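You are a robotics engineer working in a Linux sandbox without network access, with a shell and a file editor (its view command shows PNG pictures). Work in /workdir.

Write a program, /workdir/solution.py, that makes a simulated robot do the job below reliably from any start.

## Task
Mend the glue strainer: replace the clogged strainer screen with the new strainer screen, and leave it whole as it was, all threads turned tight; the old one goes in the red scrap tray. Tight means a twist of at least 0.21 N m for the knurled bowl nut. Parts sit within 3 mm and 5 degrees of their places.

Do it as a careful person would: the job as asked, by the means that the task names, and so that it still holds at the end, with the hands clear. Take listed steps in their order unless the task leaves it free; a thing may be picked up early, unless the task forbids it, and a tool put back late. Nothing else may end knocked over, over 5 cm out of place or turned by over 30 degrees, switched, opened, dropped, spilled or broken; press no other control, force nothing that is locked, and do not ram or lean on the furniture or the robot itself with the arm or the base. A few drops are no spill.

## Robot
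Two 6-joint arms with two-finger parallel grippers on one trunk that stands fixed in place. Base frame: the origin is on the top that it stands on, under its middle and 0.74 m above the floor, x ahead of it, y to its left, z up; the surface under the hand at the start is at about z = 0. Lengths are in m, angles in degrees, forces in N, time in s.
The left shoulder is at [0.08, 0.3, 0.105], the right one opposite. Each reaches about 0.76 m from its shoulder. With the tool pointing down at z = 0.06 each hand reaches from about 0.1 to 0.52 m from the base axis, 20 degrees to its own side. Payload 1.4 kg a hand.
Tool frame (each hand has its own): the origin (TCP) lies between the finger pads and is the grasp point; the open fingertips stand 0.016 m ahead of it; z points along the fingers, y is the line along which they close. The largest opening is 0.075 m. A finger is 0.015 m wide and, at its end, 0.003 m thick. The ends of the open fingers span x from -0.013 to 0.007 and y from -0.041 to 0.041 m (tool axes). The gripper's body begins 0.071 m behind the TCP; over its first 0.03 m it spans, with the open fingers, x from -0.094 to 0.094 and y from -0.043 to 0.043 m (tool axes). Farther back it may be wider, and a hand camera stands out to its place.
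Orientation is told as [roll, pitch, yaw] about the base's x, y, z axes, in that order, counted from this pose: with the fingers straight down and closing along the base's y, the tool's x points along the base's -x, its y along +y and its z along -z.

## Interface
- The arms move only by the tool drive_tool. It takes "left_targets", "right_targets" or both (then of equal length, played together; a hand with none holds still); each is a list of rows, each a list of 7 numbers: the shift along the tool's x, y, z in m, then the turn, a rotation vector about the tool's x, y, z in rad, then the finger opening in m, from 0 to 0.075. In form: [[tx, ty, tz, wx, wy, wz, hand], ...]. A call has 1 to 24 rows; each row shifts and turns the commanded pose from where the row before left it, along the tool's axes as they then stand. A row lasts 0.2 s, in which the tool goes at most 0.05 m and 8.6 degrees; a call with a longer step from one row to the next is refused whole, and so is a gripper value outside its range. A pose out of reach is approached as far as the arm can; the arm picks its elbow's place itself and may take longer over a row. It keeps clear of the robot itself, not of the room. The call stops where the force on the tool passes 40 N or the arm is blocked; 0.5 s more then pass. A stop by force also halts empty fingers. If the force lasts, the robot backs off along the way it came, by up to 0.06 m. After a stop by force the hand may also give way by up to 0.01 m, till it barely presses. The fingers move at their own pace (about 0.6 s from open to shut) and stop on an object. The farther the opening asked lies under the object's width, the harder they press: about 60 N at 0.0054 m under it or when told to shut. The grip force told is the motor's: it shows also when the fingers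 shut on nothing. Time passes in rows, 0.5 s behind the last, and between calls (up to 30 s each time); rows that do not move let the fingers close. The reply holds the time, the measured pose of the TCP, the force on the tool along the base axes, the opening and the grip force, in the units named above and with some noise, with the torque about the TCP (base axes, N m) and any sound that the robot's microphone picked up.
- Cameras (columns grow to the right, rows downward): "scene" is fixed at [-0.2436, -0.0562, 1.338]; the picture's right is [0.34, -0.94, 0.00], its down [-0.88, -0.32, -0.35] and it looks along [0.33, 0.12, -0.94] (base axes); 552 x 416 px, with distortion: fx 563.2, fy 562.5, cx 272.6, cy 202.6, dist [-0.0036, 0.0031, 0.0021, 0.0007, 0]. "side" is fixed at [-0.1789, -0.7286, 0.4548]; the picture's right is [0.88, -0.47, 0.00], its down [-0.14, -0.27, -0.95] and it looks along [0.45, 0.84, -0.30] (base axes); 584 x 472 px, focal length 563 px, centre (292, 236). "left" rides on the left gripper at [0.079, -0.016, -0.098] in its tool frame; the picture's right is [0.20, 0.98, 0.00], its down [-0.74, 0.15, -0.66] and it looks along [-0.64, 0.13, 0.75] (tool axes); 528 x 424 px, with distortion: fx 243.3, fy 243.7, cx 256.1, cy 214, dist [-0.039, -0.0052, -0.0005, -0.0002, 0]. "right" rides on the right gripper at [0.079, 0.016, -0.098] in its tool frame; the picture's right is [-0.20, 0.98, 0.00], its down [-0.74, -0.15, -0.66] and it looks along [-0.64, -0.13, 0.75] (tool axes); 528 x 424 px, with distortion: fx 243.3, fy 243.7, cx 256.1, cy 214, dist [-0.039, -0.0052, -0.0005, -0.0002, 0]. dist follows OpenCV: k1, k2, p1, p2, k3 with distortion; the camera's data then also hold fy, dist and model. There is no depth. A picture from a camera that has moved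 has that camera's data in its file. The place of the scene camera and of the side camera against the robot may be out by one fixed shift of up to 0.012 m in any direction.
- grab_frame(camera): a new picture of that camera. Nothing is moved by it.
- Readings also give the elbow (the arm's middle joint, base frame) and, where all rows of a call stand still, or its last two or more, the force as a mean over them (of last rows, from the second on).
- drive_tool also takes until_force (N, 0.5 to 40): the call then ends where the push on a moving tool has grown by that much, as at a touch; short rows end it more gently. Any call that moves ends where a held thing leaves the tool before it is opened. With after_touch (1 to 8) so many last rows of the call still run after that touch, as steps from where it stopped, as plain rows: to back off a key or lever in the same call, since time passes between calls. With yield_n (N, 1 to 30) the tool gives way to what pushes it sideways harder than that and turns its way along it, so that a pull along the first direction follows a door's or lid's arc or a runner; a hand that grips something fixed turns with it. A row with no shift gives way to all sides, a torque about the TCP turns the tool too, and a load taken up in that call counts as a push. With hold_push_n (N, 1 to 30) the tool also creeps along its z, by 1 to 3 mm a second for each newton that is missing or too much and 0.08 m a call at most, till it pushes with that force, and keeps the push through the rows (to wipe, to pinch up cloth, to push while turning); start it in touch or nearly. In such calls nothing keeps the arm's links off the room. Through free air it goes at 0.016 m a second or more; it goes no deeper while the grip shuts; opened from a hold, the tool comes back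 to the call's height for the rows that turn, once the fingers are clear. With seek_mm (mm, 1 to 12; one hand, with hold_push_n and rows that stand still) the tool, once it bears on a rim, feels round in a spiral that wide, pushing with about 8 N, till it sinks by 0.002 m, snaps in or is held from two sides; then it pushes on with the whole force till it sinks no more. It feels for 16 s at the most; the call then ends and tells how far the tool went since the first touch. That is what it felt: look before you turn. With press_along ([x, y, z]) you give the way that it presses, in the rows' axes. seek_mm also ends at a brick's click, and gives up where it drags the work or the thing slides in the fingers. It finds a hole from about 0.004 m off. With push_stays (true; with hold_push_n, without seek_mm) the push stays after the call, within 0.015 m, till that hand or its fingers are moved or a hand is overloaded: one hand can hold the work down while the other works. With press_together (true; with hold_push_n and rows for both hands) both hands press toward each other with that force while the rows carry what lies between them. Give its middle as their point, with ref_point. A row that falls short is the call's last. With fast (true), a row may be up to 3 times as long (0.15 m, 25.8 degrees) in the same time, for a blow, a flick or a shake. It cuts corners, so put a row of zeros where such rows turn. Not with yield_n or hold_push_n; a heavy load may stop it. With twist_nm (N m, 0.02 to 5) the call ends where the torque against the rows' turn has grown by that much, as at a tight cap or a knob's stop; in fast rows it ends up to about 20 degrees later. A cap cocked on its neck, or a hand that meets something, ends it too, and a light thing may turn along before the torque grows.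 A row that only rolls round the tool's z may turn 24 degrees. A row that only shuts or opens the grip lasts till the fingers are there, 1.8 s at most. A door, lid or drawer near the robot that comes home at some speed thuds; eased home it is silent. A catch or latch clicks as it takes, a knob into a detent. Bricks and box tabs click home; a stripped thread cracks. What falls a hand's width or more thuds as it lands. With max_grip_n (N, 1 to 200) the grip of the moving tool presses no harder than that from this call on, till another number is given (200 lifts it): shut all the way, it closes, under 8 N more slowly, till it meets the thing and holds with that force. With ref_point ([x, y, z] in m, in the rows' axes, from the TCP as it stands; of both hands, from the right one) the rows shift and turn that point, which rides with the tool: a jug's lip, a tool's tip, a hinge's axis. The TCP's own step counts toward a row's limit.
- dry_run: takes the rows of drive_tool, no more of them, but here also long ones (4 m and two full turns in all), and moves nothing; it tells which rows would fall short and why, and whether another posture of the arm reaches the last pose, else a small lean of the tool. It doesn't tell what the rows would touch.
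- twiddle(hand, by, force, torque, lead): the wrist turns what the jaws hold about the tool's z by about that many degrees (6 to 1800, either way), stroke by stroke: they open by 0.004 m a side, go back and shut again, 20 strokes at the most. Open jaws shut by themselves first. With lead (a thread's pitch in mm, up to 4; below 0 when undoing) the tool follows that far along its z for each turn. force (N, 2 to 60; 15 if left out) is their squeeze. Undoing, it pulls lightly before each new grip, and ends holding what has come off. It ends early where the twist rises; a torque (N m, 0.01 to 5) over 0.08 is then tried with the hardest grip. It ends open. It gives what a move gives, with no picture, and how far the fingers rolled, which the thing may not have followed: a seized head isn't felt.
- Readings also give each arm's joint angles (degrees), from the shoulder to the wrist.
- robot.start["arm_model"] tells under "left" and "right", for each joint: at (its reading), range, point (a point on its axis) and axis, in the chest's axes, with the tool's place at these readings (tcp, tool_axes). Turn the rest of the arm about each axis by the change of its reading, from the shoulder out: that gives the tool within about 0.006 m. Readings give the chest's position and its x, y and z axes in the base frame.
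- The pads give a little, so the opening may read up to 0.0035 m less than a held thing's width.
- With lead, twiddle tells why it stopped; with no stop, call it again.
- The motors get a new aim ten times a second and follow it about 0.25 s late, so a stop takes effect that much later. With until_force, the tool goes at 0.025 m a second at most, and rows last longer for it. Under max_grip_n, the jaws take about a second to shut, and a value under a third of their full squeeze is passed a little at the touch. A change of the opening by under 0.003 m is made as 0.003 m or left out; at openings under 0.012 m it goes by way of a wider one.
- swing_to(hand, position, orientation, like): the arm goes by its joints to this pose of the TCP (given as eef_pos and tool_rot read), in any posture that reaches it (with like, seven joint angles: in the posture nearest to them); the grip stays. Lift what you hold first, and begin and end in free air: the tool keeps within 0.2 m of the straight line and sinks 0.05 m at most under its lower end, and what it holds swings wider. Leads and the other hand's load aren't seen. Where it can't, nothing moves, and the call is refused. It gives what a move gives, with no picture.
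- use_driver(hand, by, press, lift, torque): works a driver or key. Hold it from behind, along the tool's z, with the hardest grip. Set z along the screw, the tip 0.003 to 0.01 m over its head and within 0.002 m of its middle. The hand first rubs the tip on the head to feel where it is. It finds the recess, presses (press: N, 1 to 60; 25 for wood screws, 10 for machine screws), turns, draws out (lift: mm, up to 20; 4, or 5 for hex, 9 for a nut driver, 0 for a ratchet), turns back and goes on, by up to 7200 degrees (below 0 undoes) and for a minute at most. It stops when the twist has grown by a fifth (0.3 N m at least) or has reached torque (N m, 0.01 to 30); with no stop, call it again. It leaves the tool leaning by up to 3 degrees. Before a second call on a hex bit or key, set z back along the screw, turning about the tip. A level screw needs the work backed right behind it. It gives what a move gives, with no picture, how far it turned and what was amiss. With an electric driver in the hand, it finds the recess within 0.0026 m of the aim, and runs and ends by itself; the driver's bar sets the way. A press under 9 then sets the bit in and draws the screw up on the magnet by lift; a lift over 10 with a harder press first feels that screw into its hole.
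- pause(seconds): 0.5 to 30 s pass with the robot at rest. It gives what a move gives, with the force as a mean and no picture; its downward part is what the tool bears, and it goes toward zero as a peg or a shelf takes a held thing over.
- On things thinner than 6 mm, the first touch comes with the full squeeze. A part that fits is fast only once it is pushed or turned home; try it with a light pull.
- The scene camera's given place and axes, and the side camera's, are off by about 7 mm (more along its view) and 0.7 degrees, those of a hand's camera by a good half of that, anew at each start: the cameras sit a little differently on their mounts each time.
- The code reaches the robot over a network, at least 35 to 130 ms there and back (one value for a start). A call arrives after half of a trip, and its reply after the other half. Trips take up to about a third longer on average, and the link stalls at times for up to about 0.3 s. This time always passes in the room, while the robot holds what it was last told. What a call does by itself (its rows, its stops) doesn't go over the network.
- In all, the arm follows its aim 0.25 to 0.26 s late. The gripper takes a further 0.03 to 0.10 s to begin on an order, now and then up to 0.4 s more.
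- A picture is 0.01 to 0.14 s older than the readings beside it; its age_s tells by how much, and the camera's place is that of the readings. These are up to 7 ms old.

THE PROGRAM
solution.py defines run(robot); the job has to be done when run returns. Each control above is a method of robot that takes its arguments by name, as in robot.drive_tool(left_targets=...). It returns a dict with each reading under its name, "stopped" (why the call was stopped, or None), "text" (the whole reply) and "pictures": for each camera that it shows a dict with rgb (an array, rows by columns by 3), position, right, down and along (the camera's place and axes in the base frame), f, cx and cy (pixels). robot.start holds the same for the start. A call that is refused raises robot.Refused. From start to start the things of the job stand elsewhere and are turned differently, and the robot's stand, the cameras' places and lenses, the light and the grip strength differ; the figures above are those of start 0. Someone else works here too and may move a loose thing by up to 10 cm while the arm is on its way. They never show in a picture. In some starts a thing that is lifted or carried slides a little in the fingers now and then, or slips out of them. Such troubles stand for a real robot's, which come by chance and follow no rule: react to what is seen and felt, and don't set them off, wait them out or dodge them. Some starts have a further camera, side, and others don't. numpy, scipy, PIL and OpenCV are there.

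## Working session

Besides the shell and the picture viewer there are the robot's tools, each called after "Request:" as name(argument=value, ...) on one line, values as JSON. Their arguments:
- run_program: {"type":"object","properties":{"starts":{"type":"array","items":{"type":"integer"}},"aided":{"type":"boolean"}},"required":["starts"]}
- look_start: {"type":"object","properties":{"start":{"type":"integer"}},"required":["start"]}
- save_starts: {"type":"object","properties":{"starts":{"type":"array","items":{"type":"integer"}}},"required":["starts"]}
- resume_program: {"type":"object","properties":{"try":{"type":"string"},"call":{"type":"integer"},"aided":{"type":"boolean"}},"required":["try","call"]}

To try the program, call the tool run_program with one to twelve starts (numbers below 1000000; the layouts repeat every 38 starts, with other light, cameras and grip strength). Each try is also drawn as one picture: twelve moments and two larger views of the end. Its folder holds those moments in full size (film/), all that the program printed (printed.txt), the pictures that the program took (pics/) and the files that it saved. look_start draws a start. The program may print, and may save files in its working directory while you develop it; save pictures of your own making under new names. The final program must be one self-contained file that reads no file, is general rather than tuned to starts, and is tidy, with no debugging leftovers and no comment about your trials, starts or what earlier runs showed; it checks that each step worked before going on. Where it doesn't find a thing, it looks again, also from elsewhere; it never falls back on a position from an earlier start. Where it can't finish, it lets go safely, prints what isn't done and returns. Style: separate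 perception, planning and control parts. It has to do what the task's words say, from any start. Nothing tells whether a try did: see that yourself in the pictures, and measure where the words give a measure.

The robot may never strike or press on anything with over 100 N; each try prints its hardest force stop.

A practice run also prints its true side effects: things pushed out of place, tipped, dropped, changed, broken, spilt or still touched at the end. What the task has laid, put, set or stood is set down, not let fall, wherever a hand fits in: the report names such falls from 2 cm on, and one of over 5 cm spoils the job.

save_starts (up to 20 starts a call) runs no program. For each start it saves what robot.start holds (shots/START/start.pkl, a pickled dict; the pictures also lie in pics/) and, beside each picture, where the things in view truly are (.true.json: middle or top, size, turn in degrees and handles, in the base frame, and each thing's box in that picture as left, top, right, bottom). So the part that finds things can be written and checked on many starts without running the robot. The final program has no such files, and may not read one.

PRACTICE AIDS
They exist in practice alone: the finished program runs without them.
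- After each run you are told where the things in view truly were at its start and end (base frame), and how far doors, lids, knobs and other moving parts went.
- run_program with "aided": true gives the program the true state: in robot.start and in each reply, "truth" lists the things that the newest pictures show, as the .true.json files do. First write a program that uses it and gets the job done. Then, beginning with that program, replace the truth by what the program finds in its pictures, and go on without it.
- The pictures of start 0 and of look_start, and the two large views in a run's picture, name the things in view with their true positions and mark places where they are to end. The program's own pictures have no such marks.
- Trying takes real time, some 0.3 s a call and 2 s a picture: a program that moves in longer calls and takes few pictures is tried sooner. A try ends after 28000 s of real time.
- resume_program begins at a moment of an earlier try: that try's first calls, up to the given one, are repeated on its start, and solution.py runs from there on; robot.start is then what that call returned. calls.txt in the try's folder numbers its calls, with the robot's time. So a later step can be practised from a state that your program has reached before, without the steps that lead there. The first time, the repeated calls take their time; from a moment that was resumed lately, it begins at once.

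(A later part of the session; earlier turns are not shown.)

```bash
cd /workdir && cat src/21_things.py src/22_model.py
```

```text
# ---- what the things look like

@dataclass
class Looks:
    """How to know a thing in a picture."""
    outline: object         # gives the Outline for an eye in the thing's frame
    colour: object          # tells for a view and poses how well the colours agree, up to about 1
    middle: np.ndarray      # a point that has to be in sight


def eyes_in(frames, view):
    return carry(inverse(frames), view.eye()[None])[..., 0, :]


def spots(*rows):
    """A colour test from rows of (colour, points that have it, weight). Points out of sight count little."""
    def test(view, frames):
        total = 0
        for colour, points, weight in rows:
            pixels = view.pixels(carry(frames, points))
            in_sight = np.maximum(view.at(view.open, pixels).mean(-1), 0.5)
            total = total + weight * view.at(view.map(colour), pixels).mean(-1) / in_sight
        return total
    return test


def ring(radius, height, count=8):
    return arc(radius, height, 0.0, np.pi, count, "any").points


def frame_of_points(half_x, half_y, height):
    """Points round a level rectangle."""
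    return box_outline(UP, half_x, half_y, height, height, 5, "any").points


def part_outline(part, eye, count=36):
    """A part's silhouette, the rim and the hole of the end that shows, and what is seen through the bowl."""
    shape, radius = part.shape(), part.radius
    eye = carry(inverse(shape), eye[..., None, :])[..., 0, :]
    (middle, half), above, below = facing(eye, radius), eye[..., 2] > part.height, eye[..., 2] < 0
    pieces = [drum_outline(eye, radius, part.hub, part.height, count, part.tint)]
    for rim, end, shows in ((part.height, part.height, above), (part.hub, 0, below)):
        if shows.any():
            pieces.append(arc(radius, rim, middle, half, count // 2, "any", 0.5 * shows * (half > 0.3)))
        if shows.any() and part.tint != "glassy":
            pieces.append(arc(part.hole, end, middle, np.pi, int(count * part.hole / radius) + 2,
                              "any" if part.tint in ("red", "blue") else "dark", shows))
    if part.hub and below.any():
        pieces.append(arc(HUB_RADIUS, 0, middle, np.pi, count // 4, "any", 0.5 * below))
    if part.tint == "glassy":
        pieces += [arc(radius - BOWL_WALL, 0, middle, np.pi, count, "any", 0.5),
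                   arc(radius, part.height - BOWL_TOP, middle, half, count // 2, "any", 0.5 * (half > 0.3))]
    return Outline.join(pieces).moved(shape)


def part_colour(part, view, frames):
    """How well the colours just inside and outside a part's silhouette suit it."""
    frames = frames @ part.shape()
    eyes = eyes_in(frames, view)
    rim = drum_outline(eyes, part.radius, part.hub, part.height, 12, "any")
    centre = view.pixels(carry(frames, np.outer([part.hub + part.height], UP) / 2))
    spokes = view.pixels(carry(frames, rim.points)) - centre
    inner, outer = centre + 0.75 * spokes, centre + 1.3 * spokes
    weight = rim.weight[..., 0] * view.at(view.open, inner)

    def at(colour, pixels):
        return view.at(view.map(colour), pixels)

    def mean(values):
        return (values * weight).sum(-1) / np.maximum(weight.sum(-1), 0.6 * rim.weight.sum((-2, -1)))

    if part.tint == "glassy":
        step = np.clip((at("glassy", inner) - at("glassy", outer)) / 0.025, -1, 1) * view.at(view.open, outer)
        return mean(step - 2 * at("coloured", inner))
    if part.tint == "any":
        tinted = -mean(at("coloured", inner))
    else:
        tinted = mean(at(part.tint, inner) - 0.7 * at(part.tint, outer))
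    if part.tint in ("red", "blue"):
        return tinted
    end = np.multiply.outer(part.height * (eyes[..., 2] > 0), UP)[..., None, :]
    hole, wall = (at("level", view.pixels(carry(frames, ring(radius, 0) + end))).mean(-1)
                  for radius in (part.hole / 2, part.hole + 2 * MM))
    dark_hole = ramp(wall - hole, 0.1, 0.9) * (np.abs(eyes[..., 2] - part.height / 2) > part.height / 2)
    if part.tint == "brass":
        return 0.75 * tinted + 0.35 * dark_hole
    lighter = mean(np.clip((at("level", inner) - at("level", outer)) / 0.15, -1, 1) * view.at(view.open, outer))
    return tinted + 0.7 * np.maximum(dark_hole, lighter * part.lies())


def part_looks(part):
    return Looks(partial(part_outline, part), partial(part_colour, part), part.top() * UP)


def foot_outline(eye):
    """The strainer's blue plate, the block on it and the two brass fittings."""
    pieces = [box_outline(eye, 44 * MM, 58.3 * MM, 0, 8.4 * MM, 24, "blue"),
              box_outline(eye, 33.6 * MM, 35.9 * MM, 8.4 * MM, 39.9 * MM, 12, "not blue")]
    radius, end = 6.2 * MM, 69.2 * MM
    for side in (-1, 1):
        frame = pose(24.2 * MM * UP, turn([-side * np.pi / 2, 0, 0]))
        local = carry(inverse(frame), eye[..., None, :])[..., 0, :]
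        rim = facing(local, radius)[0] + np.pi * (local[..., 2] > end)
        pieces += [flanks(local, radius, 48 * MM, end, 6, "brass").moved(frame),
                   arc(radius, end, rim, 1.0, 4, "brass").moved(frame)]
    return pieces


def strainer_outline(eye, stack):
    """The strainer with the given parts on its stud."""
    plate, block, *fittings = foot_outline(eye)
    _, body, pipes, *above = STRAINER.body
    above += [part.body[0].moved(pose(part.seat * UP)) for part in stack]
    pieces = [plate.behind([body, pipes] + above, eye), block.behind([pipes] + above, eye)]
    pieces += [piece.behind([body] + above, eye) for piece in fittings]
    for x, y in ((1, 1), (1, -1), (-1, 1), (-1, -1)):
        at = np.array([x * 34.9, y * 49.9, 0]) * MM
        bolt = drum_outline(eye - at, 4.3 * MM, 8.4 * MM, 10 * MM, 6, "not blue").moved(pose(at))
        pieces.append(bolt.behind([body, pipes] + above, eye))
    names, far = [part.name for part in stack], facing(eye, STUD_RADIUS)[0] + np.pi
    if "nut" in names:
        nut = stack[-1]
        pieces.append(part_outline(nut, eye - nut.seat * UP).moved(pose(nut.seat * UP)))
    else:
        foot = max([0.056] + [part.seat + part.height + 0.003 for part in stack])
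        if foot < 0.120:
            pieces.append(flanks(eye, 3.6 * MM, foot, 0.124, int((0.124 - foot) / 0.004), "any"))
        pieces += [flanks(eye, 3.85 * MM, max(foot, 0.130), 0.143, 6, "any"),
                   arc(2.6 * MM, STUD_TOP, far, 1.0, 6, "any")]
    if "bowl" not in names:
        pieces.append(arc(28.5 * MM, 47.4 * MM, far, 1.3, 16, "dark", 0.5).behind(above[1:], eye))
    return Outline.join(pieces)


def strainer_looks():
    """The whole strainer from afar."""
    def outline(eye):
        return Outline.join(foot_outline(eye)[:1] + [drum_outline(eye, 16 * MM, 0.138, 0.151, 18, "brass")])

    fittings = np.array([(0, y, 0.028) for y in (-0.064, -0.052, 0.052, 0.064)])
    return Looks(outline, spots(("blue", frame_of_points(0.040, 0.053, 0.008), 1.5),
                                ("blue", frame_of_points(0.056, 0.070, 0), -1), ("brass", fittings, 0.5),
                                ("brass", ring(0.010, 0.151), 0.5), ("coloured", ring(0.022, 0.060), -0.3)),
                 0.04 * UP)


def tray_looks():
    half_x, half_y = TRAY_HALF
    inside = np.vstack([frame_of_points(half_x - 0.005, half_y - 0.005, TRAY_HEIGHT),
                        frame_of_points(half_x / 2, half_y / 2, TRAY_HEIGHT / 2)])
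    return Looks(lambda eye: box_outline(eye, half_x, half_y, 0, TRAY_HEIGHT, 12, "red"),
                 spots(("red", inside, 1), ("red", frame_of_points(half_x + 0.018, half_y + 0.018, 0.015), -1)),
                 TRAY_HEIGHT * UP)


def leaflet_looks():
    """The board's edges and the coloured drawings on it."""
    def on_board(*places):
        spread = [(0, y + dy, z + dz) for y, z in places for dy, dz in ((-8, 0), (8, 0), (0, -5), (0, 5))]
        return carry(LEAFLET_BOARD, np.array(spread) * MM)

    corners = np.array([(0, y * LEAFLET_HALF_WIDTH, z * LEAFLET_LENGTH) for y, z in ((1, 0), (-1, 0), (-1, 1), (1, 1))])
    edges = Outline.join([segment(a, b, unit(corners.mean(0) - (a + b) / 2), 20, "light")
                          for a, b in zip(corners, np.roll(corners, 1, 0))]).moved(LEAFLET_BOARD)
    blue = on_board((-53, 214), (-88, 263), (-128, 90), (-189, 90), (-128, 49), (-189, 49), (-60, 28), (140, 158))
    blank = on_board(*[(y, z) for y in (190, 85, -10, -115) for z in (60, 225)], (-100, 290), (-170, 290))
    colour = spots(("blue", blue, 1), ("red", on_board((150, 78), (116, 127)), 0.5),
                   ("brass", on_board((49, 78), (13, 128)), 0.5), ("coloured", blank, -0.3))
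    return Looks(lambda eye: edges, colour, LEAFLET_BOARD[:3, 2] * LEAFLET_LENGTH / 3)


def looks_of(thing):
    if isinstance(thing, Part):
        return part_looks(thing)
    return {STRAINER: strainer_looks, TRAY: tray_looks, LEAFLET: leaflet_looks}[thing]()


def robot_feet_outline(eye, chains):
    """The plates on which the arms stand, and the foot of the mast."""
    plates = [box_outline(eye - [*chain.base, 0], 0.035, 0.100, 0, 0.002, 24, "dark").moved(pose((*chain.base, 0)))
              for chain in chains]
    return Outline.join(plates + [drum_outline(eye, 0.05, 0, 0.045, 30, "any")])


# The outlines of the right hand's fingers as its camera sees them, each from the outer edge of
# its root over the tip to the inner edge, in mm from the finger's face. The left hand mirrors them.
FINGER_EDGES = {-1: [(5.0, -23.8, -63.7), (7.7, -20.9, -49.9), (7.5, -6.1, -14.0), (7.3, -1.7, 13.0),
                     (4.8, -0.5, 15.8), (-6.3, 0.0, 14.5), (-53.8, -2.9, -36.3)],
                1: [(6.0, 24.4, -61.7), (6.2, 24.4, -53.8), (6.9, 6.5, -12.7), (7.5, 1.5, 12.9),
                    (4.7, -0.1, 16.1), (-8.3, -0.7, 12.7), (-61.3, 2.8, -46.5)]}


def finger_corners(side, opening):
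    mirror = [1, -1 if side == "left" else 1, 1]
    return [(np.array(edge) * MM + [0, sign * opening / 2, 0]) * mirror for sign, edge in FINGER_EDGES.items()]


def fingers_outline(side, opening):
    pieces = []
    for corners in finger_corners(side, opening):
        middle = corners[[1, 2, 5, 6]].mean(0)
        pieces += [segment(a, b, unit(middle - (a + b) / 2), count, "dark")
                   for a, b, count in zip(corners, corners[1:], (3, 12, 8, 2, 3, 14))]
    return Outline.join(pieces)


# ---- where an arm truly is

class ArmModel:
    """How an arm truly stands, and where its camera sits, given what its motors read.

    The unknowns are fitted to pictures of the arm's own fingers and of the strainer: the joints'
    offsets and their sag under load, nudges of the camera's mount and of the arm's foot, and the
    strainer's turn.
    """
    OFFSET, SAG, MOUNT, FOOT, YAW = slice(0, 6), slice(6, 12), slice(12, 18), slice(18, 24), 24
    SPREAD = np.r_[[2 * DEG] * 6, [0.001, 0.04, 0.05, 0.07, 0.15, 0.001], [4 * MM] * 3, [0.4 * DEG] * 3,
                   [3 * MM, 3 * MM, 3 * MM, 0.4 * DEG, 0.7 * DEG, 0.1 * DEG], 0.7 * DEG]
    UNEXPLAINED = np.array([0.4 * MM] * 3 + [0.15 * DEG] * 3)

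    def __init__(self, start, side):
        self.side, self.chain = side, Chain(start, side)
        self.mount = inverse(self.chain.tool) @ View(start["pictures"][side]).given
        self.values, self.covariance = 0 * self.SPREAD, np.diag(self.SPREAD ** 2)
        self.anchor = np.eye(4)     # the strainer as first found
        self.sightings = []
        self.body = self.chain      # the chain where it truly stands

    def strainer(self, values):
        return self.anchor @ level_pose(0.0, 0.0, values[..., self.YAW])

    def foot(self, values):
        foot = pose((*self.chain.base, 0))
        return nudge(foot, values[..., self.FOOT]) @ inverse(foot)

    def error(self, q, values):
        return values[..., self.OFFSET] + values[..., self.SAG] * self.chain.levers(q)

    def true_joints(self, read):
        return read + self.error(read, self.values)

    def read_joints(self, q):
        return q - self.error(q - self.error(q, self.values), self.values)

    def true_mount(self, values=None):
        return nudge(self.mount, (self.values if values is None else values)[..., self.MOUNT])

    def camera(self, read):
        return self.body.forward(self.true_joints(read)) @ self.true_mount()

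    def predict(self, read, values):
        """The camera's pose from the strainer at these readings, or from the tool if there are none."""
        if read is None:
            return self.true_mount(values)
        tool = self.foot(values) @ self.chain.forward(read + self.error(read, values))
        return inverse(self.strainer(values)) @ tool @ self.true_mount(values)

    def shift(self, read, frame, believed, values):
        """The nudge from a fitted frame to where the unknowns put the thing, for a camera at `believed`."""
        return step_between(frame, believed @ inverse(self.predict(read, values)))

    def trials(self):
        return self.values + 1e-6 * np.eye(len(self.values) + 1, len(self.values), -1)

    def doubt(self, read, frame, believed):
        """The covariance of the pose in which the strainer, or the tool, will show."""
        shifts = self.shift(read, frame, believed, self.trials())
        rates = (shifts[1:] - shifts[0]).T / 1e-6
        return rates @ self.covariance @ rates.T + np.diag(2 * self.UNEXPLAINED) ** 2

    def note(self, read, fit, believed):
        """Learn from a fit of the strainer, or of the fingers if `read` is None."""
        loose = fit.rates * self.UNEXPLAINED * (0.3 if read is None else 1)
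        soften = np.linalg.inv(np.linalg.cholesky(np.eye(6) + loose @ loose.T))
        self.sightings.append((read, fit.frame, believed, soften @ fit.rates, soften @ fit.misses))
        for _ in range(2):
            trials = self.trials()
            rows = [trials / self.SPREAD]
            for *sighting, rates, misses in self.sightings:
                off = self.shift(*sighting, trials) @ rates.T - misses
                rows.append(off / np.sqrt(1 + off[0] @ off[0] / 25))
            off = np.hstack(rows)
            rates = (off[1:] - off[0]).T / 1e-6
            self.covariance = np.linalg.inv(rates.T @ rates)
            self.values = self.values - self.covariance @ rates.T @ off[0]
        self.correct()

    def correct(self, motion=np.eye(4)):
        """Let the arm stand where the unknowns say, moved by what a picture has shown to be left."""
        self.body = self.chain.moved(motion @ self.foot(self.values))


def learn_fingers(model, view, opening):
    """Fit the camera's mount to where a picture shows the fingers."""
    outline, start = fingers_outline(model.side, opening), np.eye(4)
    view.frame = model.true_mount()
    if not model.sightings:
        shifts = pose(np.mgrid[-15:16:1.5, -15:16:1.5, -15:16:1.5].reshape(3, -1).T * MM)
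        start = shifts[likeness(view, outline.moved(shifts), 1.5).argmax()]
    fit = fit_outline(view, lambda _: outline, start, model.doubt(None, start, view.frame), (4, 3, 2))
    if fit.matched > 0.55:
        model.note(None, fit, view.frame)


def search_strainer(view, expected, stack):
    """Fit the strainer where the camera may be centimetres and degrees off: first its foot, then its lean."""
    outline = strainer_outline(carry(inverse(expected), view.eye()[None])[0], stack)
    low, high = (outline.part((outline.weight[:, 0] > 0) & ((outline.points[:, 2] > 0.06) == up))
                 for up in (False, True))
    steps = np.mgrid[-33:34:3, -33:34:3, -24:25:8, 0:1, 0:1, -8:9:4].reshape(6, -1).T * np.repeat([MM, DEG], 3)
    leans = np.mgrid[0:1, 0:1, 0:1, -9:9.1:0.75, -9:9.1:0.75, 0:1].reshape(6, -1).T * DEG
    feet, fits = nudge(expected, steps), []
    merit = np.concatenate([likeness(view, low.moved(some), 1.5) for some in np.array_split(feet, 8)])
    for foot in feet[np.argsort(-merit)[:6]]:
        frames = nudge(foot, leans)
        start = frames[likeness(view, high.moved(frames), 1.5).argmax()]
        fits.append(fit_outline(view, lambda eye: strainer_outline(eye, stack), start,
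                                [0.01, 0.01, 0.015, 0.04, 0.04, 0.06], (5, 4, 3, 2)))
    return max(fits, key=lambda fit: fit.matched * fit.in_sight)


def learn_strainer(model, view, read, stack):
    """Improve the model from a hand's picture of the strainer. Returns whether the picture showed it."""
    model.correct()
    view.frame, expected = model.camera(read), model.strainer(model.values)
    doubt = model.doubt(read, expected, view.frame)
    fit = fit_outline(view, lambda eye: strainer_outline(eye, stack), expected, doubt, (6, 4, 3, 2))
    if np.trace(doubt[:3, :3]) > (3 * MM) ** 2:
        fit = max(fit, search_strainer(view, expected, stack), key=lambda fit: fit.matched * fit.in_sight)
    LOG('strainer', fit=fit, expected=expected)
    if fit.matched < 0.58 or fit.in_sight < 0.4:
        return False
    model.note(read, fit, view.frame)
    seen_from = model.strainer(model.values) @ inverse(fit.frame) @ view.frame
    model.correct(seen_from @ inverse(model.camera(read)))
    view.frame = seen_from
    return True
```

```bash
cd /workdir && cat src/23_finding.py
```

```text
# ---- finding things

@dataclass
class Sighting:
    thing: object       # tilted as it was seen, if it is a part
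    frame: np.ndarray
    colour: float       # how well the colours agree, up to about 1
    in_sight: float     # share of the outline that could be seen
    matched: float      # share of that which lies on an edge

    def merit(self):
        return self.colour + self.matched * np.sqrt(self.in_sight)

    def rests_like(self, other):
        """Whether two sightings of a part have its axis the same way."""
        if self.frame is None or other.frame is None:
            return False
        one, two = ((each.frame @ each.thing.shape())[:3, 2] for each in (self, other))
        return (one @ two if self.thing.one_way else abs(one @ two)) > 0.8


def agreed(rounds):
    """Of the last picture's sightings of a part, the one whose way of resting has most merit in all pictures."""
    def support(sighting):
        return sum(other.merit() for sightings in rounds for other in sightings if other.rests_like(sighting))
    return max(rounds[-1], key=support)


def grid(x_range, y_range, pitch, yaws=(0.0,)):
    """Upright poses on the top."""
    axes = np.arange(*x_range, pitch), np.arange(*y_range, pitch), yaws
    return level_pose(*(values.ravel() for values in np.meshgrid(*axes)))


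def grid_round(frame, reach, pitch, yaws=(0.0,)):
    x, y, _ = place_of(frame)
    reach = (np.ceil(reach / pitch) * pitch) * np.array([-1, 1.001])
    return grid(x + reach, y + reach, pitch, yaw_of(frame) + np.asarray(yaws))


def batched(score, frames, size=2000):
    return np.concatenate([score(some) for some in np.array_split(frames, len(frames) // size + 1)])


def edge_merits(view, looks, blur, frames):
    return likeness(view, looks.outline(eyes_in(frames, view)).moved(frames), blur)


def peaks(frames, merit, count, marks, apart):
    """The poses with most merit that put the marks some way apart."""
    marks, best = carry(frames, marks), []
    while len(best) < count and np.isfinite(merit.max()):
        best.append(merit.argmax())
        merit = np.where(np.linalg.norm(marks - marks[best[-1]], axis=-1).max(1) < apart, -np.inf, merit)
    return frames[best]


def best_frames(view, looks, frames, count):
    """The poses, some way apart, at which a thing best fits the picture."""
    colours = batched(partial(looks.colour, view), frames, 5000)
    chosen = np.argsort(-colours)[:6000 if len(frames) > 20000 else None]
    merit = colours[chosen] + batched(partial(edge_merits, view, looks, 1.5), frames[chosen])
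    return peaks(frames[chosen], merit, count, np.zeros((1, 3)), 5 * MM)


def in_view(view, thing, frames, hiders):
    middles = carry(frames, looks_of(thing).middle[None])[..., 0, :]
    return view.shows(middles) & ~blocked(view.eye(), middles, hiders)


def sight(view, thing, frames, hiders=(), count=3, lean=0.3 * DEG):
    """The best Sighting of a thing at about one of the poses."""
    looks, lean = looks_of(thing), lean + view.height_doubt / 0.2
    spread = [5 * MM, 5 * MM, 0.5 * MM + view.height_doubt, lean, lean, 5 * DEG]
    frames = frames[in_view(view, thing, frames, hiders)]
    sightings = [Sighting(thing, None, 0, 0, 0)]
    for frame in best_frames(view, looks, frames, count) if len(frames) else []:
        fit = fit_outline(view, looks.outline, frame, spread, (5, 3, 2, 2)[not view.height_doubt:], hiders)
        sightings.append(Sighting(thing, fit.frame, looks.colour(view, fit.frame), fit.in_sight, fit.matched))
    best = max(sightings, key=Sighting.merit)
    LOG('sight', thing=thing.name, n=len(frames), best=best)
    return best


def sight_in_hand(view, part, expected, grip_point):
    """The Sighting of a held part, which may have slid and tipped between the fingers. All in the tool frame."""
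    looks, about_grip = looks_of(part), pose(grip_point)
    ends = carry(part.shape(), np.outer([0, part.height], UP))
    lever = np.eye(6)
    lever[:3, 3:] = np.cross(np.eye(3), place_of(expected) - grip_point).T
    spread = lever @ np.diag(np.square([1.5 * MM, 0.4 * MM, 1.2 * MM, 0.7 * DEG, 1.5 * DEG, 0.1 * DEG])) @ lever.T

    def surprise(frames):
        moved = np.linalg.norm(carry(frames, ends) - carry(expected, ends), axis=-1).max(-1)
        return 0.12 * ramp(moved, 1 * MM, 6 * MM) + 1.5 * moved

    fits = [fit_outline(view, looks.outline, expected, spread, (5, 3, 2, 2))]
    depth = part.top() - carry(inverse(expected), grip_point[None])[0, 2]
    slides = pose(np.mgrid[-6:6.1:1, 0:1, -depth / MM - 8:8.1:1].reshape(3, -1).T * MM)
    tips = about_grip @ pose(axes=turn(np.outer(np.arange(-21, 22, 3) * DEG, [0, 1, 0]))) @ inverse(about_grip)
    frames = (tips[:, None] @ fits[0].frame @ slides).reshape(-1, 4, 4)
    merit = batched(partial(edge_merits, view, looks, 1.0), frames) - surprise(frames)
    fits += [fit_outline(view, looks.outline, frame, spread, (2, 2, 2))
             for frame in peaks(frames, merit, 6, ends, 1.5 * MM)]
    fit = max(fits, key=lambda fit: fit.matched - surprise(fit.frame))
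    return Sighting(part, fit.frame, looks.colour(view, fit.frame), fit.in_sight, fit.matched)


def leaning_poses(part, upright):
    """The poses in which a tall part, loose round the stud, may lean and stand off it."""
    sways = [level_pose(0.0, 0.0, way) @ pose((aside, 0, part.height / 2), turn([0, lean, 0]))
             for way in np.arange(0, 360, 20) * DEG for aside in (0, 3 * MM, 6 * MM)
             for lean in np.arange(-6, 19, 6) * DEG]
    return (upright[:, None] @ sways @ pose(-part.height / 2 * UP)).reshape(-1, 4, 4)


def camera_error(view, chains, hiders):
    """The motion that puts a fixed camera right, from where it shows the robot's own feet."""
    eye = pose(view.eye())
    outline = robot_feet_outline(view.eye(), chains).behind(hiders, view.eye()).moved(inverse(eye))
    turns = np.mgrid[-3:3:0.1, -3:3:0.1, 0:1].reshape(3, -1).T * DEG @ view.frame[:3, :3].T
    frames = eye @ pose(axes=turn(turns))
    merit = likeness(view, outline.moved(frames), 1.5) - 0.02 * (np.linalg.norm(turns, axis=1) / DEG) ** 2
    fit = fit_outline(view, lambda _: outline, frames[merit.argmax()], [8 * MM] * 3 + [0.5 * DEG] * 3, (4, 3, 2))
    return eye @ inverse(fit.frame) if fit.matched > 0.5 and fit.in_sight > 0.2 else np.eye(4)


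class Scene:
    """Where the things of the job are, as far as is known."""
    # where to search for a thing: range of x, range of y, step, turns
    SEARCH = {LEAFLET: ((0.16, 0.52), (-0.4, 0.4), 0.008, np.arange(-39, 40, 3) * DEG),
              STRAINER: ((0.04, 0.36), (-0.3, 0.3), 0.005, np.arange(-18, 19, 6) * DEG),
              TRAY: ((-0.02, 0.44), (-0.52, 0.52), 0.008, np.arange(0, 180, 10) * DEG)}
    SHOVE = 0.115       # how far someone else may have moved a thing

    def __init__(self):
        self.stack, self.new_screen = strainer_parts()      # the stack is what sits on the stud
        self.unseated = {}      # the poses of parts on the stud that may not be down on their seats
        self.frames = {}        # of all else that stands somewhere
        self.fallen = {}        # parts that may rest any way up, with the sightings from each picture so far

    def frame(self, thing):
        if thing in self.stack:
            return self.unseated.get(thing, raised(self.frames[STRAINER], thing.seat))
        return self.frames[thing]

    def solids(self, without=()):
        things = list(self.frames) + (self.stack if STRAINER in self.frames and STRAINER not in without else [])
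        return MAST + [solid.moved(self.frame(thing)) for thing in things if thing not in without
                       for solid in thing.body]

    def remove(self, thing):
        self.frames.pop(thing, None)
        self.unseated.pop(thing, None)
        if thing in self.stack:
            self.stack.remove(thing)

    def doubt(self, part):
        self.fallen[part] = []

    def lose(self, part):
        self.remove(part)
        self.doubt(part)

    def knows(self, thing):
        return (thing in self.stack or thing in self.frames) and thing not in self.fallen

    def bench(self, border=0.0):
        """The range of x and of y in which the top lies."""
        return place_of(self.frames[STRAINER])[:2, None] + BENCH + [border, -border]

    def over_tray(self, frames):
        local = place_of(inverse(self.frames[TRAY]) @ frames)
        return (np.abs(local[..., :2]) < TRAY_HALF).all(-1)

    def in_tray(self, part):
        return self.knows(part) and self.knows(TRAY) and bool(self.over_tray(self.frame(part)))

    def bare_places(self):
        """Places well inside the top's edges and outside the tray."""
        frames = grid(*self.bench(0.1), 0.015)
        return place_of(frames[~self.over_tray(frames)])

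    def guesses(self, thing):
        """The ways in which a thing may rest."""
        if thing not in self.fallen:
            return [thing]
        return [thing.tilted(tilt) for tilt in (STANDING, LYING, FLIPPED, -LYING)[:4 if thing.one_way else 2]]

    def search_area(self, thing):
        if not isinstance(thing, Part):
            return self.SEARCH[thing]
        steps = (0.006, np.arange(0, 180, 15) * DEG) if thing.lies() else (0.004, [0.0])
        return *self.bench(), *steps

    def free(self, view, thing, frames):
        """Those of the poses at which nothing else stands."""
        if thing is LEAFLET:
            return frames
        gaps = [solid.distance(place_of(frames) + 12 * MM * UP) for solid in self.solids([thing]) + view.robot]
        return frames[np.min(gaps, 0) > (4 * MM if isinstance(thing, Part) else 0.03)]

    def hiders(self, view, thing):
        return self.solids([thing]) + view.robot if isinstance(thing, Part) else []

    def hides(self, view, thing):
        """Whether a picture cannot show a thing where it is taken to be."""
        return not in_view(view, thing, self.frames[thing], self.hiders(view, thing))

    def sightings(self, view, thing, frames_for, count=3):
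        """The best Sighting for each way in which the thing may rest, the best of all first."""
        hiders = self.hiders(view, thing)
        return sorted((sight(view, guess, frames_for(guess), hiders, count) for guess in self.guesses(thing)),
                      key=Sighting.merit, reverse=True)

    def sightings_anywhere(self, view, thing):
        return self.sightings(view, thing, lambda guess: self.free(view, thing, grid(*self.search_area(guess))), 5)

    def believe(self, thing, sighting, merit):
        if sighting.merit() < merit:
            return False
        x, y, z = place_of(sighting.frame)
        self.frames[thing] = level_pose(x, y, yaw_of(sighting.frame), np.clip(z, -4 * MM, 7 * MM))
        if thing in self.fallen:
            thing.tilt = sighting.thing.tilt
        return True

    def search(self, views, thing):
        """Look for a thing all over the top. Returns whether one of the pictures shows it."""
        best = max((self.sightings_anywhere(view, thing)[0] for view in views), key=Sighting.merit)
        return self.believe(thing, best, 1.25 if isinstance(thing, Part) else 0.85)

    def track(self, view, thing):
        """Look for a thing where it was, and else where someone may have put it. Returns whether it shows."""
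        was = self.frames[thing]

        def near(guess):
            yaws = np.arange(-4, 5, 4) * DEG
            if isinstance(guess, Part):
                yaws = 2 * yaws if guess.lies() and thing.lies() else self.search_area(guess)[3]
            frames = grid_round(was, 12 * MM, 2 * MM, yaws)
            return np.concatenate([raised(frames, height * view.height_doubt) for height in (-1.5, 0, 1.5)])

        def far(guess):
            return self.free(view, thing, grid_round(was, self.SHOVE, *self.search_area(guess)[2:]))

        sightings = self.sightings(view, thing, near)
        if sightings[0].merit() < 1.1:
            elsewhere = self.sightings(view, thing, far)
            if elsewhere[0].merit() > max(1.25, sightings[0].merit() + 0.3):
                sightings = elsewhere
        if thing in self.fallen and sightings[0].merit() > 1.0:
            if apart(sightings[0].frame, was) > 15 * MM:
                self.doubt(thing)
            self.fallen[thing].append(sightings)
            return self.believe(thing, agreed(self.fallen[thing]), 0.5)
        return thing not in self.fallen and self.believe(thing, sightings[0], 0.8)

    def pin_strainer(self, view):
        """Fix the strainer's pose from all that a fixed camera shows of it."""
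        fit = fit_outline(view, lambda eye: strainer_outline(eye, self.stack), self.frames[STRAINER],
                          [5 * MM, 5 * MM, 0.5 * MM, 0.3 * DEG, 0.3 * DEG, 3 * DEG], (2, 2, 2), view.robot)
        frame = fit.frame if fit.matched > 0.5 else self.frames[STRAINER]
        self.frames[STRAINER] = level_pose(*frame[:2, 3], yaw_of(frame))

    def pose_on_stud(self, view, part):
        """How a part sits or hangs on the stud above the others, or None if the picture does not show it there."""
        strainer, part = self.frames[STRAINER], part.tilted(STANDING)
        hiders = [solid.moved(strainer) for solid in STRAINER.body if solid is not STUD]
        upright = pose(np.outer(np.arange(part.seat, part.entry + 3 * MM, 2 * MM), UP))
        sighting = sight(view, part, strainer @ upright, hiders)
        if sighting.matched < 0.65 and part.entry < STUD_TOP:
            leaning = sight(view, part, strainer @ leaning_poses(part, upright), hiders, 8, 2 * DEG)
            sighting = leaning if leaning.matched > sighting.matched + 0.05 else sighting
        LOG('onstud', part=part.name, xyz=sighting.frame is not None and np.r_[place_of(inverse(strainer) @ sighting.frame) / MM, sighting.frame[:2, 2] / DEG], matched=sighting.matched, colour=sighting.colour, in_sight=sighting.in_sight)
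        if sighting.matched > 0.5 and apart(sighting.frame @ pose(part.height / 2 * UP), strainer) < 10 * MM:
            return sighting.frame
        return None
```

```bash
cd /workdir && cat src/30_planning.py src/40_control.py
```

```text
# ======================================================================================
# Planning
# ======================================================================================

GRIP_POINT = np.array([0, 0, 0.011])    # the place in the tool frame that goes on a part's axis
JOINT_MARGIN, STRETCHED = 2.5 * DEG, 20 * DEG     # the latter is an angle of the elbow
FLOOR, MARGIN = 0.06, 0.03      # on its way, a hand keeps the margin to things and to a floor over the top
ENOUGH, AMPLE = 3 * MM, 20 * MM     # room to work in
PITCHES = np.arange(-50, 51, 5) * DEG
STUD_PITCHES = (-1 * DEG, 36 * DEG)     # between these the hand's camera sees the stud below
HEADINGS = np.arange(-130, 131, 10) * DEG       # from the way in which the arm reaches out


def tool_axes(heading, pitch):
    """Fingers down, leaning by `pitch` toward `heading` and closing level across it."""
    heading, pitch = np.broadcast_arrays(heading, pitch)
    return turn(heading[..., None] * UP) @ turn(pitch[..., None] * [0, -1, 0]) @ FINGERS_DOWN


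def grip_of(part, pitch):
    """The pose of a part's frame in the tool frame when it is gripped with this lean."""
    axes = tool_axes(0.0, pitch)
    if part.lies():
        point = carry(part.shape(), np.outer([part.reach + 8.5 * MM], UP))[0]
    else:
        point = (part.reach + (FINGER_TIP - GRIP_POINT[2]) * np.cos(pitch) + 7 * MM * abs(np.sin(pitch))) * UP
    return inverse(pose(point - axes @ GRIP_POINT, axes))


def pitch_of(in_hand):
    """The hand's lean when it holds a part's frame level."""
    return np.arctan2(in_hand[2, 0], -in_hand[2, 2])


def tip_height(in_hand):
    """How high the fingertips are in a held part's frame."""
    return carry(inverse(in_hand), np.outer([FINGER_TIP], UP))[0, 2]


def is_firm(part, in_hand):
    """Whether a held part has not slid far toward the fingertips."""
    slid = tip_height(in_hand) - tip_height(grip_of(part, pitch_of(in_hand)))
    return slid < (part.height - part.reach) / 2


def retilted(part, in_hand, tilt):
    """The pose of a held part's frame in the tool frame, if the part is to be put down with another tilt."""
    return in_hand @ part.shape() @ inverse(part.tilted(tilt).shape())


def righter_tilts(part, in_hand):
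    """The tilts, nearer to standing, with which the hand can put down the part that it holds."""
    tilts = [STANDING] if part.lies() else [LYING, -LYING] if part.tilt == FLIPPED else []
    return [tilt for tilt in tilts if abs(pitch_of(retilted(part, in_hand, tilt))) < PITCHES[-1] + 4 * DEG]


def ways_to_grip(part, frame, bearing):
    """The headings from which a part can be gripped, each with the tilt that it has as seen that way."""
    if not part.lies():
        return [(part.tilt, bearing + HEADINGS)]
    ends = yaw_of(frame) + np.array([0, np.pi])
    return [(part.tilt, ends[:1 if part.one_way else 2]), (-part.tilt, ends[1 if part.one_way else 0:])]


def tool_for(place, heading, in_hand):
    """Tool poses that hold a part with its frame at `place`."""
    return level_pose(place[..., 0], place[..., 1], heading, place[..., 2]) @ inverse(in_hand)


class Space:
    """Where one arm is free to be, with a given opening and load, among given solids."""

    def __init__(self, model, solids, opening, load=np.empty((0, 4))):
        self.model, self.chain, self.solids = model, model.body, solids
        own = hand_spheres(model.side, opening)
        self.hand, self.bulk = np.vstack([own, load]), np.flatnonzero(own[:, 2] < -15 * MM)
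        self.radii = np.r_[self.hand[:, 3], 0.045, 0.042, 0.045, 0.045, 0.045, 0.055]

    def slack(self, q):
        """How far the joints are from their ends."""
        read = self.model.read_joints(np.nan_to_num(q))
        return np.minimum(read - self.chain.low, self.chain.high - read).min(-1) - JOINT_MARGIN

    def solve(self, tools, seed=None):
        """Joint angles for true tool poses; NaN where a joint would be near its end."""
        q = self.chain.solve(tools, seed)
        q[self.slack(q) < 0] = np.nan
        return q

    def gaps(self, q):
        """Clearance of postures (n, 6) to the floor, the arm itself and each solid: (n, 2 + solids)."""
        tool, points, _ = self.chain.skeleton(q)
        elbow, wrist = points[:, 2], points[:, 3]
        arm = [points[:, 4], wrist] + [elbow + (wrist - elbow) * u + 0.025 * UP for u in (0.75, 0.5, 0.25)]
        centres = np.concatenate([carry(tool, self.hand[:, :3]), np.stack(arm + [elbow], 1)], 1)
        hand, own = centres[:, :len(self.hand)], []
        for start, end, radius in [(points[:, 0] * [1, 1, 0], points[:, 0], 0.048),
                                   (points[:, 0], points[:, 1], 0.048), (points[:, 1], elbow, 0.038)]:
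            span, offsets = (end - start)[:, None], hand - start[:, None]
            along = np.clip((offsets * span).sum(-1) / (span ** 2).sum(-1), 0, 1)
            own.append(np.linalg.norm(offsets - along[..., None] * span, axis=-1) - radius - self.hand[:, 3])
        columns = [(centres[..., 2] - self.radii).min(1) - FLOOR, np.min(own, (0, 2))]
        columns += [(solid.distance(centres) - self.radii).min(1) for solid in self.solids]
        return np.stack(columns, 1)

    def room(self, tools):
        """The least room along each run of tool poses (..., m, 4, 4), with the fingers free to touch the top.

        Joints near their ends count as little room, a pose out of reach as -1.
        """
        q = self.solve(tools).reshape((-1,) + tools.shape[-3:-2] + (6,))
        reachable = np.isfinite(q).all((1, 2))
        result = np.full(len(q), -1.0)
        if reachable.any():
            q, bulk = q[reachable].reshape(-1, 6), self.hand[self.bulk]
            over_top = (carry(self.chain.forward(q), bulk[:, :3])[..., 2] - bulk[:, 3]).min(1)
            stretch = q[:, 2] - STRETCHED
            gaps = [self.gaps(q)[:, 1:].min(1), 2 * over_top, ENOUGH + 0.2 * self.slack(q), ENOUGH + 0.05 * stretch]
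            result[reachable] = np.min(gaps, 0).reshape(reachable.sum(), -1).min(1)
        return result.reshape(tools.shape[:-3])

    def is_free(self, start, end, margin):
        """Whether the straight way between two postures keeps the margin, or what its ends keep."""
        u = np.linspace(0, 1, int(np.abs(end - start).max() / (2 * DEG)) + 3)[:, None]
        gaps = self.gaps(start + (end - start) * u)
        first, last = np.minimum(gaps[0], margin), np.minimum(gaps[-1], margin)
        needed = np.minimum(first + (margin - first) * u, last + (margin - last) * (1 - u))
        return bool((gaps >= needed - 1.5 * MM).all())

    def stations(self, start, end, margin, count, random):
        """Free postures above and between two postures, to travel by."""
        u = random.choice([0.0, 1.0, 0.25, 0.5, 0.75], (count, 1), p=[0.3, 0.3, 0.1, 0.2, 0.1])
        steps = random.normal(size=(count, 6)) * [0.08, 0.08, 0.08, 0.1, 0.1, 0.6]
        steps[:, 2] = np.abs(steps[:, 2])
        steps *= random.uniform(0.2, 1.2, (count, 1))
        q = start + (end - start) * u
        tools = nudge(self.chain.forward(q), steps)
        outward = np.cross(unit(place_of(tools) - [*self.chain.base, 0]), UP)
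        tools = nudge(tools, np.c_[np.zeros((count, 3)), outward * steps[:, 2:3] * 3])
        q = self.solve(tools, q)
        q = q[np.isfinite(q).all(1)]
        return q[self.gaps(q).min(1) >= margin] if len(q) else q

    def search(self, nodes, margin, neighbours):
        """The shortest free way from nodes[0] to nodes[1] over the others, or None."""
        lengths = np.linalg.norm((nodes[:, None] - nodes) * [1.2, 1, 1, 0.7, 0.7, 0.4], axis=-1)
        near = lengths.argsort(1).argsort(1) <= neighbours
        lengths = np.where(near | near.T, lengths + 0.05, 0)
        checked = set()
        for _ in range(400):
            cost, before = dijkstra(lengths, indices=1, return_predecessors=True)
            if np.isinf(cost[0]):
                return None
            path = [0]
            while path[-1] != 1:
                path.append(before[path[-1]])
            for a, b in set(zip(path, path[1:])) - checked:
                if self.is_free(nodes[a], nodes[b], margin):
                    checked.add((a, b))
                else:
                    lengths[a, b] = lengths[b, a] = 0
            if checked.issuperset(zip(path, path[1:])):
                return nodes[path]
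        return None

    def route(self, start, end, margin):
        """Postures that lead from start to end with the margin kept, or None."""
        if self.is_free(start, end, margin):
            return np.array([start, end])
        random = np.random.default_rng(0)
        for count, neighbours in ((200, 20), (800, 12), (1500, 30)):
            stations = self.stations(start, end, margin, count, random)
            path = self.search(np.vstack([start, end, stations]), margin, neighbours)
            if path is not None:
                return self.search(np.vstack([start, end, path[1:-1]]), margin, len(path))
        return None


def opening_for(part, play=10 * MM):
    return min(2 * (part.radius + play), FULL_OPENING)


def hover_height(on_stud):
    """The height of a held part's frame before it goes down, or after it has come up."""
    return STUD_TOP + 12 * MM if on_stud else FLOOR + MARGIN


def clear_height(part, in_hand):
    """How far the open hand rises from its grip on a part till it is clear of the part and the floor."""
    return max(FLOOR + MARGIN, part.top() + 0.025) - tip_height(in_hand)


def upright_runs(places, headings, in_hand, top):
    """Tool poses (..., 3) that take a held part from places straight up to the height `top`."""
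    rises = np.multiply.outer(top - places[..., 2], [0, 0.35, 1])
    return tool_for(places[..., None, :] + rises[..., None] * UP, headings[..., None], in_hand)


def best_headings(space, places, in_hand, top, headings):
    """For each place (n, 3), that of its headings (n, m) with most room to work there, and that room."""
    room = space.room(upright_runs(places[:, None], headings, in_hand, top))
    askew = wrap(headings - space.chain.bearing(places)[:, None])
    best = np.arange(len(places)), (np.minimum(room, MARGIN) - 0.2 * np.clip(room, ENOUGH, AMPLE) * askew ** 2).argmax(1)
    return headings[best], room[best]


def parking_place(space, places, part, in_hand, goal, next_foot):
    """Where a held part can wait: (place, heading), clear of all else and handy for the arm that takes it on.

    A part that lies is put across the way in which the arm reaches out: then the hand can lean to either end.
    """
    away, onward = (np.linalg.norm(places[:, :2] - foot, axis=1) for foot in (space.chain.base, next_foot))
    gaps = np.min([solid.distance(places + height * UP) for solid in space.solids for height in (0.01, 0.06)], 0)
    gaps -= np.hypot(part.radius, part.height / 2 * part.lies())
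    merit = (np.minimum(gaps, 0.07 if part.tilt == STANDING else 0.12) - 0.08 * np.linalg.norm(places - goal, axis=1)
             - np.maximum(onward - 0.39, 0) - np.maximum(0.19 - onward, 0))
    merit[(away < 0.19) | (away > 0.43) | (gaps < 0.015) | (places[:, 0] < 0.1)] = -np.inf
    order = np.argsort(-merit)[:np.isfinite(merit).sum()]
    turns = np.array([-100, -80, 80, 100]) * DEG if part.lies() else HEADINGS[1::3]
    for some in np.array_split(order, len(order) // 200 + 1) if len(order) else []:
        headings = space.chain.bearing(places[some])[:, None] + turns
        headings, room = best_headings(space, places[some], in_hand, hover_height(False), headings)
        best = (merit[some] + 3 * np.minimum(room, MARGIN)).argmax()
        if room[best] > 2 * ENOUGH:
            return places[some[best]], headings[best]
    return None


def stroke_headings(space, stud, nut, in_hand, middle):
    """The range of headings round `middle` in which the hand can turn the nut."""
    angles = middle + np.arange(-36, 37) * 5 * DEG
    runs = upright_runs(stud + nut.seat * UP, angles, in_hand, nut.seat + THREAD_PITCH * THREAD_TURNS + 4 * MM)
    q = space.solve(runs)
    free = np.isfinite(q).all((1, 2)) & (space.gaps(np.nan_to_num(q[:, 0]))[:, 1:].min(1) > 15 * MM)
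    low, high = (int(np.argmin(np.r_[side, False])) for side in (free[35::-1], free[37:]))
    while low + high > 36:
        low, high = (low - 1, high) if low > high else (low, high - 1)
    return angles[36 - low], angles[36 + high]


def viewpoints(space, points, margin, hiders=(), count=6000):
    """Postures in which the hand's camera sees the points clear of the fingers."""
    random = np.random.default_rng(0)
    places = np.c_[points[0, :2] + random.normal(0, 0.07, (count, 2)), random.uniform(0.11, 0.27, count)]
    headings = space.chain.bearing(places) + random.uniform(-100, 100, count) * DEG
    tools = pose(places, tool_axes(headings, random.uniform(0, 35, count) * DEG))
    cameras = tools @ space.model.true_mount()
    local = carry(inverse(cameras), points)
    right, down = local[..., 0] / local[..., 2], local[..., 1] / local[..., 2]
    framed = ((local[..., 2] > 0) & (np.abs(right) < 0.6) & (down > -0.72) & (down < -0.1)).all(1)
    chosen = [i for i in np.flatnonzero(framed)[:1000] if not blocked(place_of(cameras[i]), points, hiders).any()]
    q = space.solve(tools[chosen]) if chosen else np.empty((0, 6))
    q = q[np.isfinite(q).all(1)]
    gaps = space.gaps(q) if len(q) else np.empty((0, 3))
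    return q[(gaps[:, :2].min(1) > MARGIN) & (gaps[:, 2:].min(1) > margin)]


def resting_posture(space):
    """A posture high up and out to the arm's own side."""
    bearings = np.arange(30, 91, 10) * DEG * np.sign(space.chain.base[1])
    places = np.c_[space.chain.base + 0.24 * np.c_[np.cos(bearings), np.sin(bearings)], 0 * bearings + 0.18]
    q = space.chain.solve(pose(places, tool_axes(bearings, 20 * DEG)))
    room = np.minimum(space.gaps(q)[:, 2:].min(1), 0.09)
    return q[(room - 0.01 * np.abs(np.abs(bearings) - 60 * DEG)).argmax()]
# ======================================================================================
# Control
# ======================================================================================

ROWS_PER_CALL = 24
MOST_LEAD = np.repeat([8 * MM, 2.5 * DEG], 3)      # a tool that lags by more is held back by something


class Arm:
    """Moves one arm. Poses given and returned are true ones, as far as its model knows."""

    def __init__(self, robot, side):
        self.robot, self.side, self.model = robot, side, ArmModel(robot.start, side)
        self.chain = self.model.chain
        self.take_reading(robot.start)
        self.aim = self.chain.forward(self.read)    # the commanded pose, as the motors see it
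        self.lead = np.zeros(6)                     # the nudge by which the command has to lead here
        self.jaws = FULL_OPENING                    # the commanded opening
        self.load, self.in_hand = None, None        # the held part and its pose in the tool frame
        self.at_rest = self.read                    # its posture while the other arm works

    def value(self, name):
        return np.array(self.reading[f"{self.side}_{name}"])

    def opening(self):
        return float(self.value("opening"))

    def take_reading(self, reading):
        self.reading, self.read = reading, np.array(reading[f"{self.side}_joint angles"])[Chain.JOINTS] * DEG
        axes = Rotation.from_euler("xyz", self.value("tool_rot"), degrees=True).as_matrix()
        self.take_pose(pose(self.value("eef_pos"), axes @ FINGERS_DOWN))

    def wake(self, reading):
        """Take over an arm that was left to itself, and has sunk a little."""
        self.take_reading(reading)
        self.aim = self.chain.forward(self.read)

    def take_pose(self, read_pose):
        q = self.chain.solve(read_pose, self.read)
        self.read = q if np.isfinite(q).all() else self.read

    def joints(self):
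        return self.model.true_joints(self.read)

    def tool(self):
        return self.model.body.forward(self.joints())

    def load_frame(self):
        return self.tool() @ self.in_hand

    def holds(self, part):
        return abs(self.opening() - 2 * part.radius) < 4.5 * MM

    def aims_for(self, tools):
        """What the motors have to read for the tool to be truly at these poses."""
        q = self.model.body.solve(tools, self.joints())
        if not np.isfinite(q).all():
            raise Trouble("a pose is out of reach")
        return self.chain.forward(self.model.read_joints(q))

    def rows_to(self, aims):
        """Rows, none too long, that lead through the aims; with each, where it ends once it is rounded."""
        here = self.aim
        for aim in aims:
            whole = step_between(here, aim)
            count = int(max(np.linalg.norm(whole[:3]) / 0.045, np.linalg.norm(whole[3:]) / (8.4 * DEG))) + 1
            for goal in nudge(here, np.outer(np.arange(1, count + 1) / count, whole)):
                change = inverse(here) @ goal
                step = np.round(np.r_[place_of(change), turn_vector(change[:3, :3])], 4)
                here = here @ pose(step[:3], turn(step[3:]))
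                yield [*step.tolist(), self.jaws], here

    def send(self, aims, **options):
        """Send the motors through the aims. Returns why they did not go all the way, or None."""
        rows, ends = zip(*self.rows_to(aims))
        for first in range(0, len(rows), ROWS_PER_CALL):
            call = slice(first, first + ROWS_PER_CALL)
            try:
                self.take_reading(self.robot.drive_tool(**{f"{self.side}_targets": list(rows[call])}, **options))
            except self.robot.Refused as refusal:
                return str(refusal)
            hindrance = self.reading["stopped"] or next((key for key in self.reading if "out of reach" in key), None)
            self.aim = ends[call][-1]
            if hindrance:
                self.aim, self.lead = self.chain.forward(self.read), np.zeros(6)
                return hindrance
        return None

    def drive(self, aims, **options):
        hindrance = self.send(aims, **options)
        if hindrance:
            raise Trouble(f"the {self.side} arm was held up: {hindrance}")

    def follow(self, postures):
        """Travel through free air along a route of joint angles."""
        fine = np.vstack([np.linspace(a, b, 60) for a, b in zip(postures, postures[1:])])
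        aims = self.chain.forward(self.model.read_joints(fine))
        steps = step_between(aims[:-1], aims[1:])
        rows = np.max([np.linalg.norm(steps[:, :3], axis=1) / 0.025,
                       np.linalg.norm(steps[:, 3:], axis=1) / (6 * DEG),
                       np.abs(np.diff(fine, axis=0)).max(1) / (7 * DEG)], 0)
        clock = np.r_[0, np.cumsum(rows)]
        ticks = np.r_[np.linspace(0, clock[-1], int(clock[-1]) + 2)[1:], clock[-1]]
        q = np.stack([np.interp(ticks, clock, angles) for angles in fine.T], 1)
        self.lead = np.zeros(6)
        self.drive(self.chain.forward(self.model.read_joints(q)))

    def slide(self, tool, pace=0.012):
        """Go straight to a pose, by at most `pace` a row."""
        step = step_between(self.aim, nudge(self.aims_for(tool), self.lead))
        count = int(max(np.linalg.norm(step[:3]) / pace, np.linalg.norm(step[3:]) / (6 * DEG))) + 1
        self.drive(nudge(self.aim, np.outer(np.r_[1:count + 1, count] / count, step)))

    def close_in(self, tool, pace=0.006):
        """Slide to a pose, making up for how far the soft joints now lag."""
        self.lead = np.clip(step_between(self.chain.forward(self.read), self.aim), -MOST_LEAD, MOST_LEAD)
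        self.slide(tool, pace)

    def sweep(self, tools, **options):
        """Go through poses, one a row. Returns why the arm stopped early, or None."""
        return self.send(nudge(self.aims_for(tools), self.lead), **options)

    def settle(self, tool, within=0.8 * MM, tries=3):
        for _ in range(tries):
            miss = step_between(self.tool(), tool)
            if np.linalg.norm(miss[:3]) < within and np.linalg.norm(miss[3:]) < 0.6 * DEG:
                return
            self.close_in(tool)

    def twist(self, angle):
        """Turn the command about the upright. Returns the torque that the hand then feels about it."""
        self.drive([nudge(self.aim, [0, 0, 0, 0, 0, angle])] * 3)
        return self.value("torque")[2]

    def set_jaws(self, opening, force=None):
        self.jaws = round(float(min(opening, FULL_OPENING)), 4)
        self.drive([self.aim], **({"max_grip_n": force} if force else {}))


class Cameras:
    """Takes pictures and says truly from where."""

    def __init__(self, robot, arms):
        self.robot, self.arms, self.errors = robot, arms, {}
        self.fixed_names = [name for name in ("scene", "side") if name in robot.start["pictures"]]

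    def robot_solids(self, viewer=None):
        return [solid for arm in self.arms
                for solid in arm_capsules(arm.model.body, arm.joints(), arm is not viewer) + [foot_plate(arm.chain)]]

    def fixed(self, name, picture=None):
        """A fixed camera's picture, without the arms."""
        view = View(picture or self.robot.grab_frame(camera=name)["pictures"][name])
        arms = [arm_capsules(arm.model.body, arm.joints()) for arm in self.arms]
        if name not in self.errors:
            self.errors[name] = camera_error(view, [arm.chain for arm in self.arms], sum(arms, MAST[1:]))
        view.frame, view.robot = self.errors[name] @ view.given, self.robot_solids()
        for _, *links in arms:
            for link in links:
                view.leave_out(replace(link, pad=0.7 * link.pad).corners())
        return view

    def bare(self, arm):
        view = View(self.robot.grab_frame(camera=arm.side)["pictures"][arm.side])
        arm.take_pose(view.given @ inverse(arm.model.mount))
        return view

    def hand(self, arm):
        """A hand's picture, without the fingers."""
        view = self.bare(arm)
        view.frame = arm.model.true_mount()
        for corners in finger_corners(arm.side, arm.opening()):
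            view.leave_out(corners[[2, 3, 4, 5, 6]])
            view.leave_out(corners[[0, 1, 2, 6]])
        view.frame, view.height_doubt, view.robot = arm.model.camera(arm.read), 2.5 * MM, self.robot_solids(arm)
        return view
```

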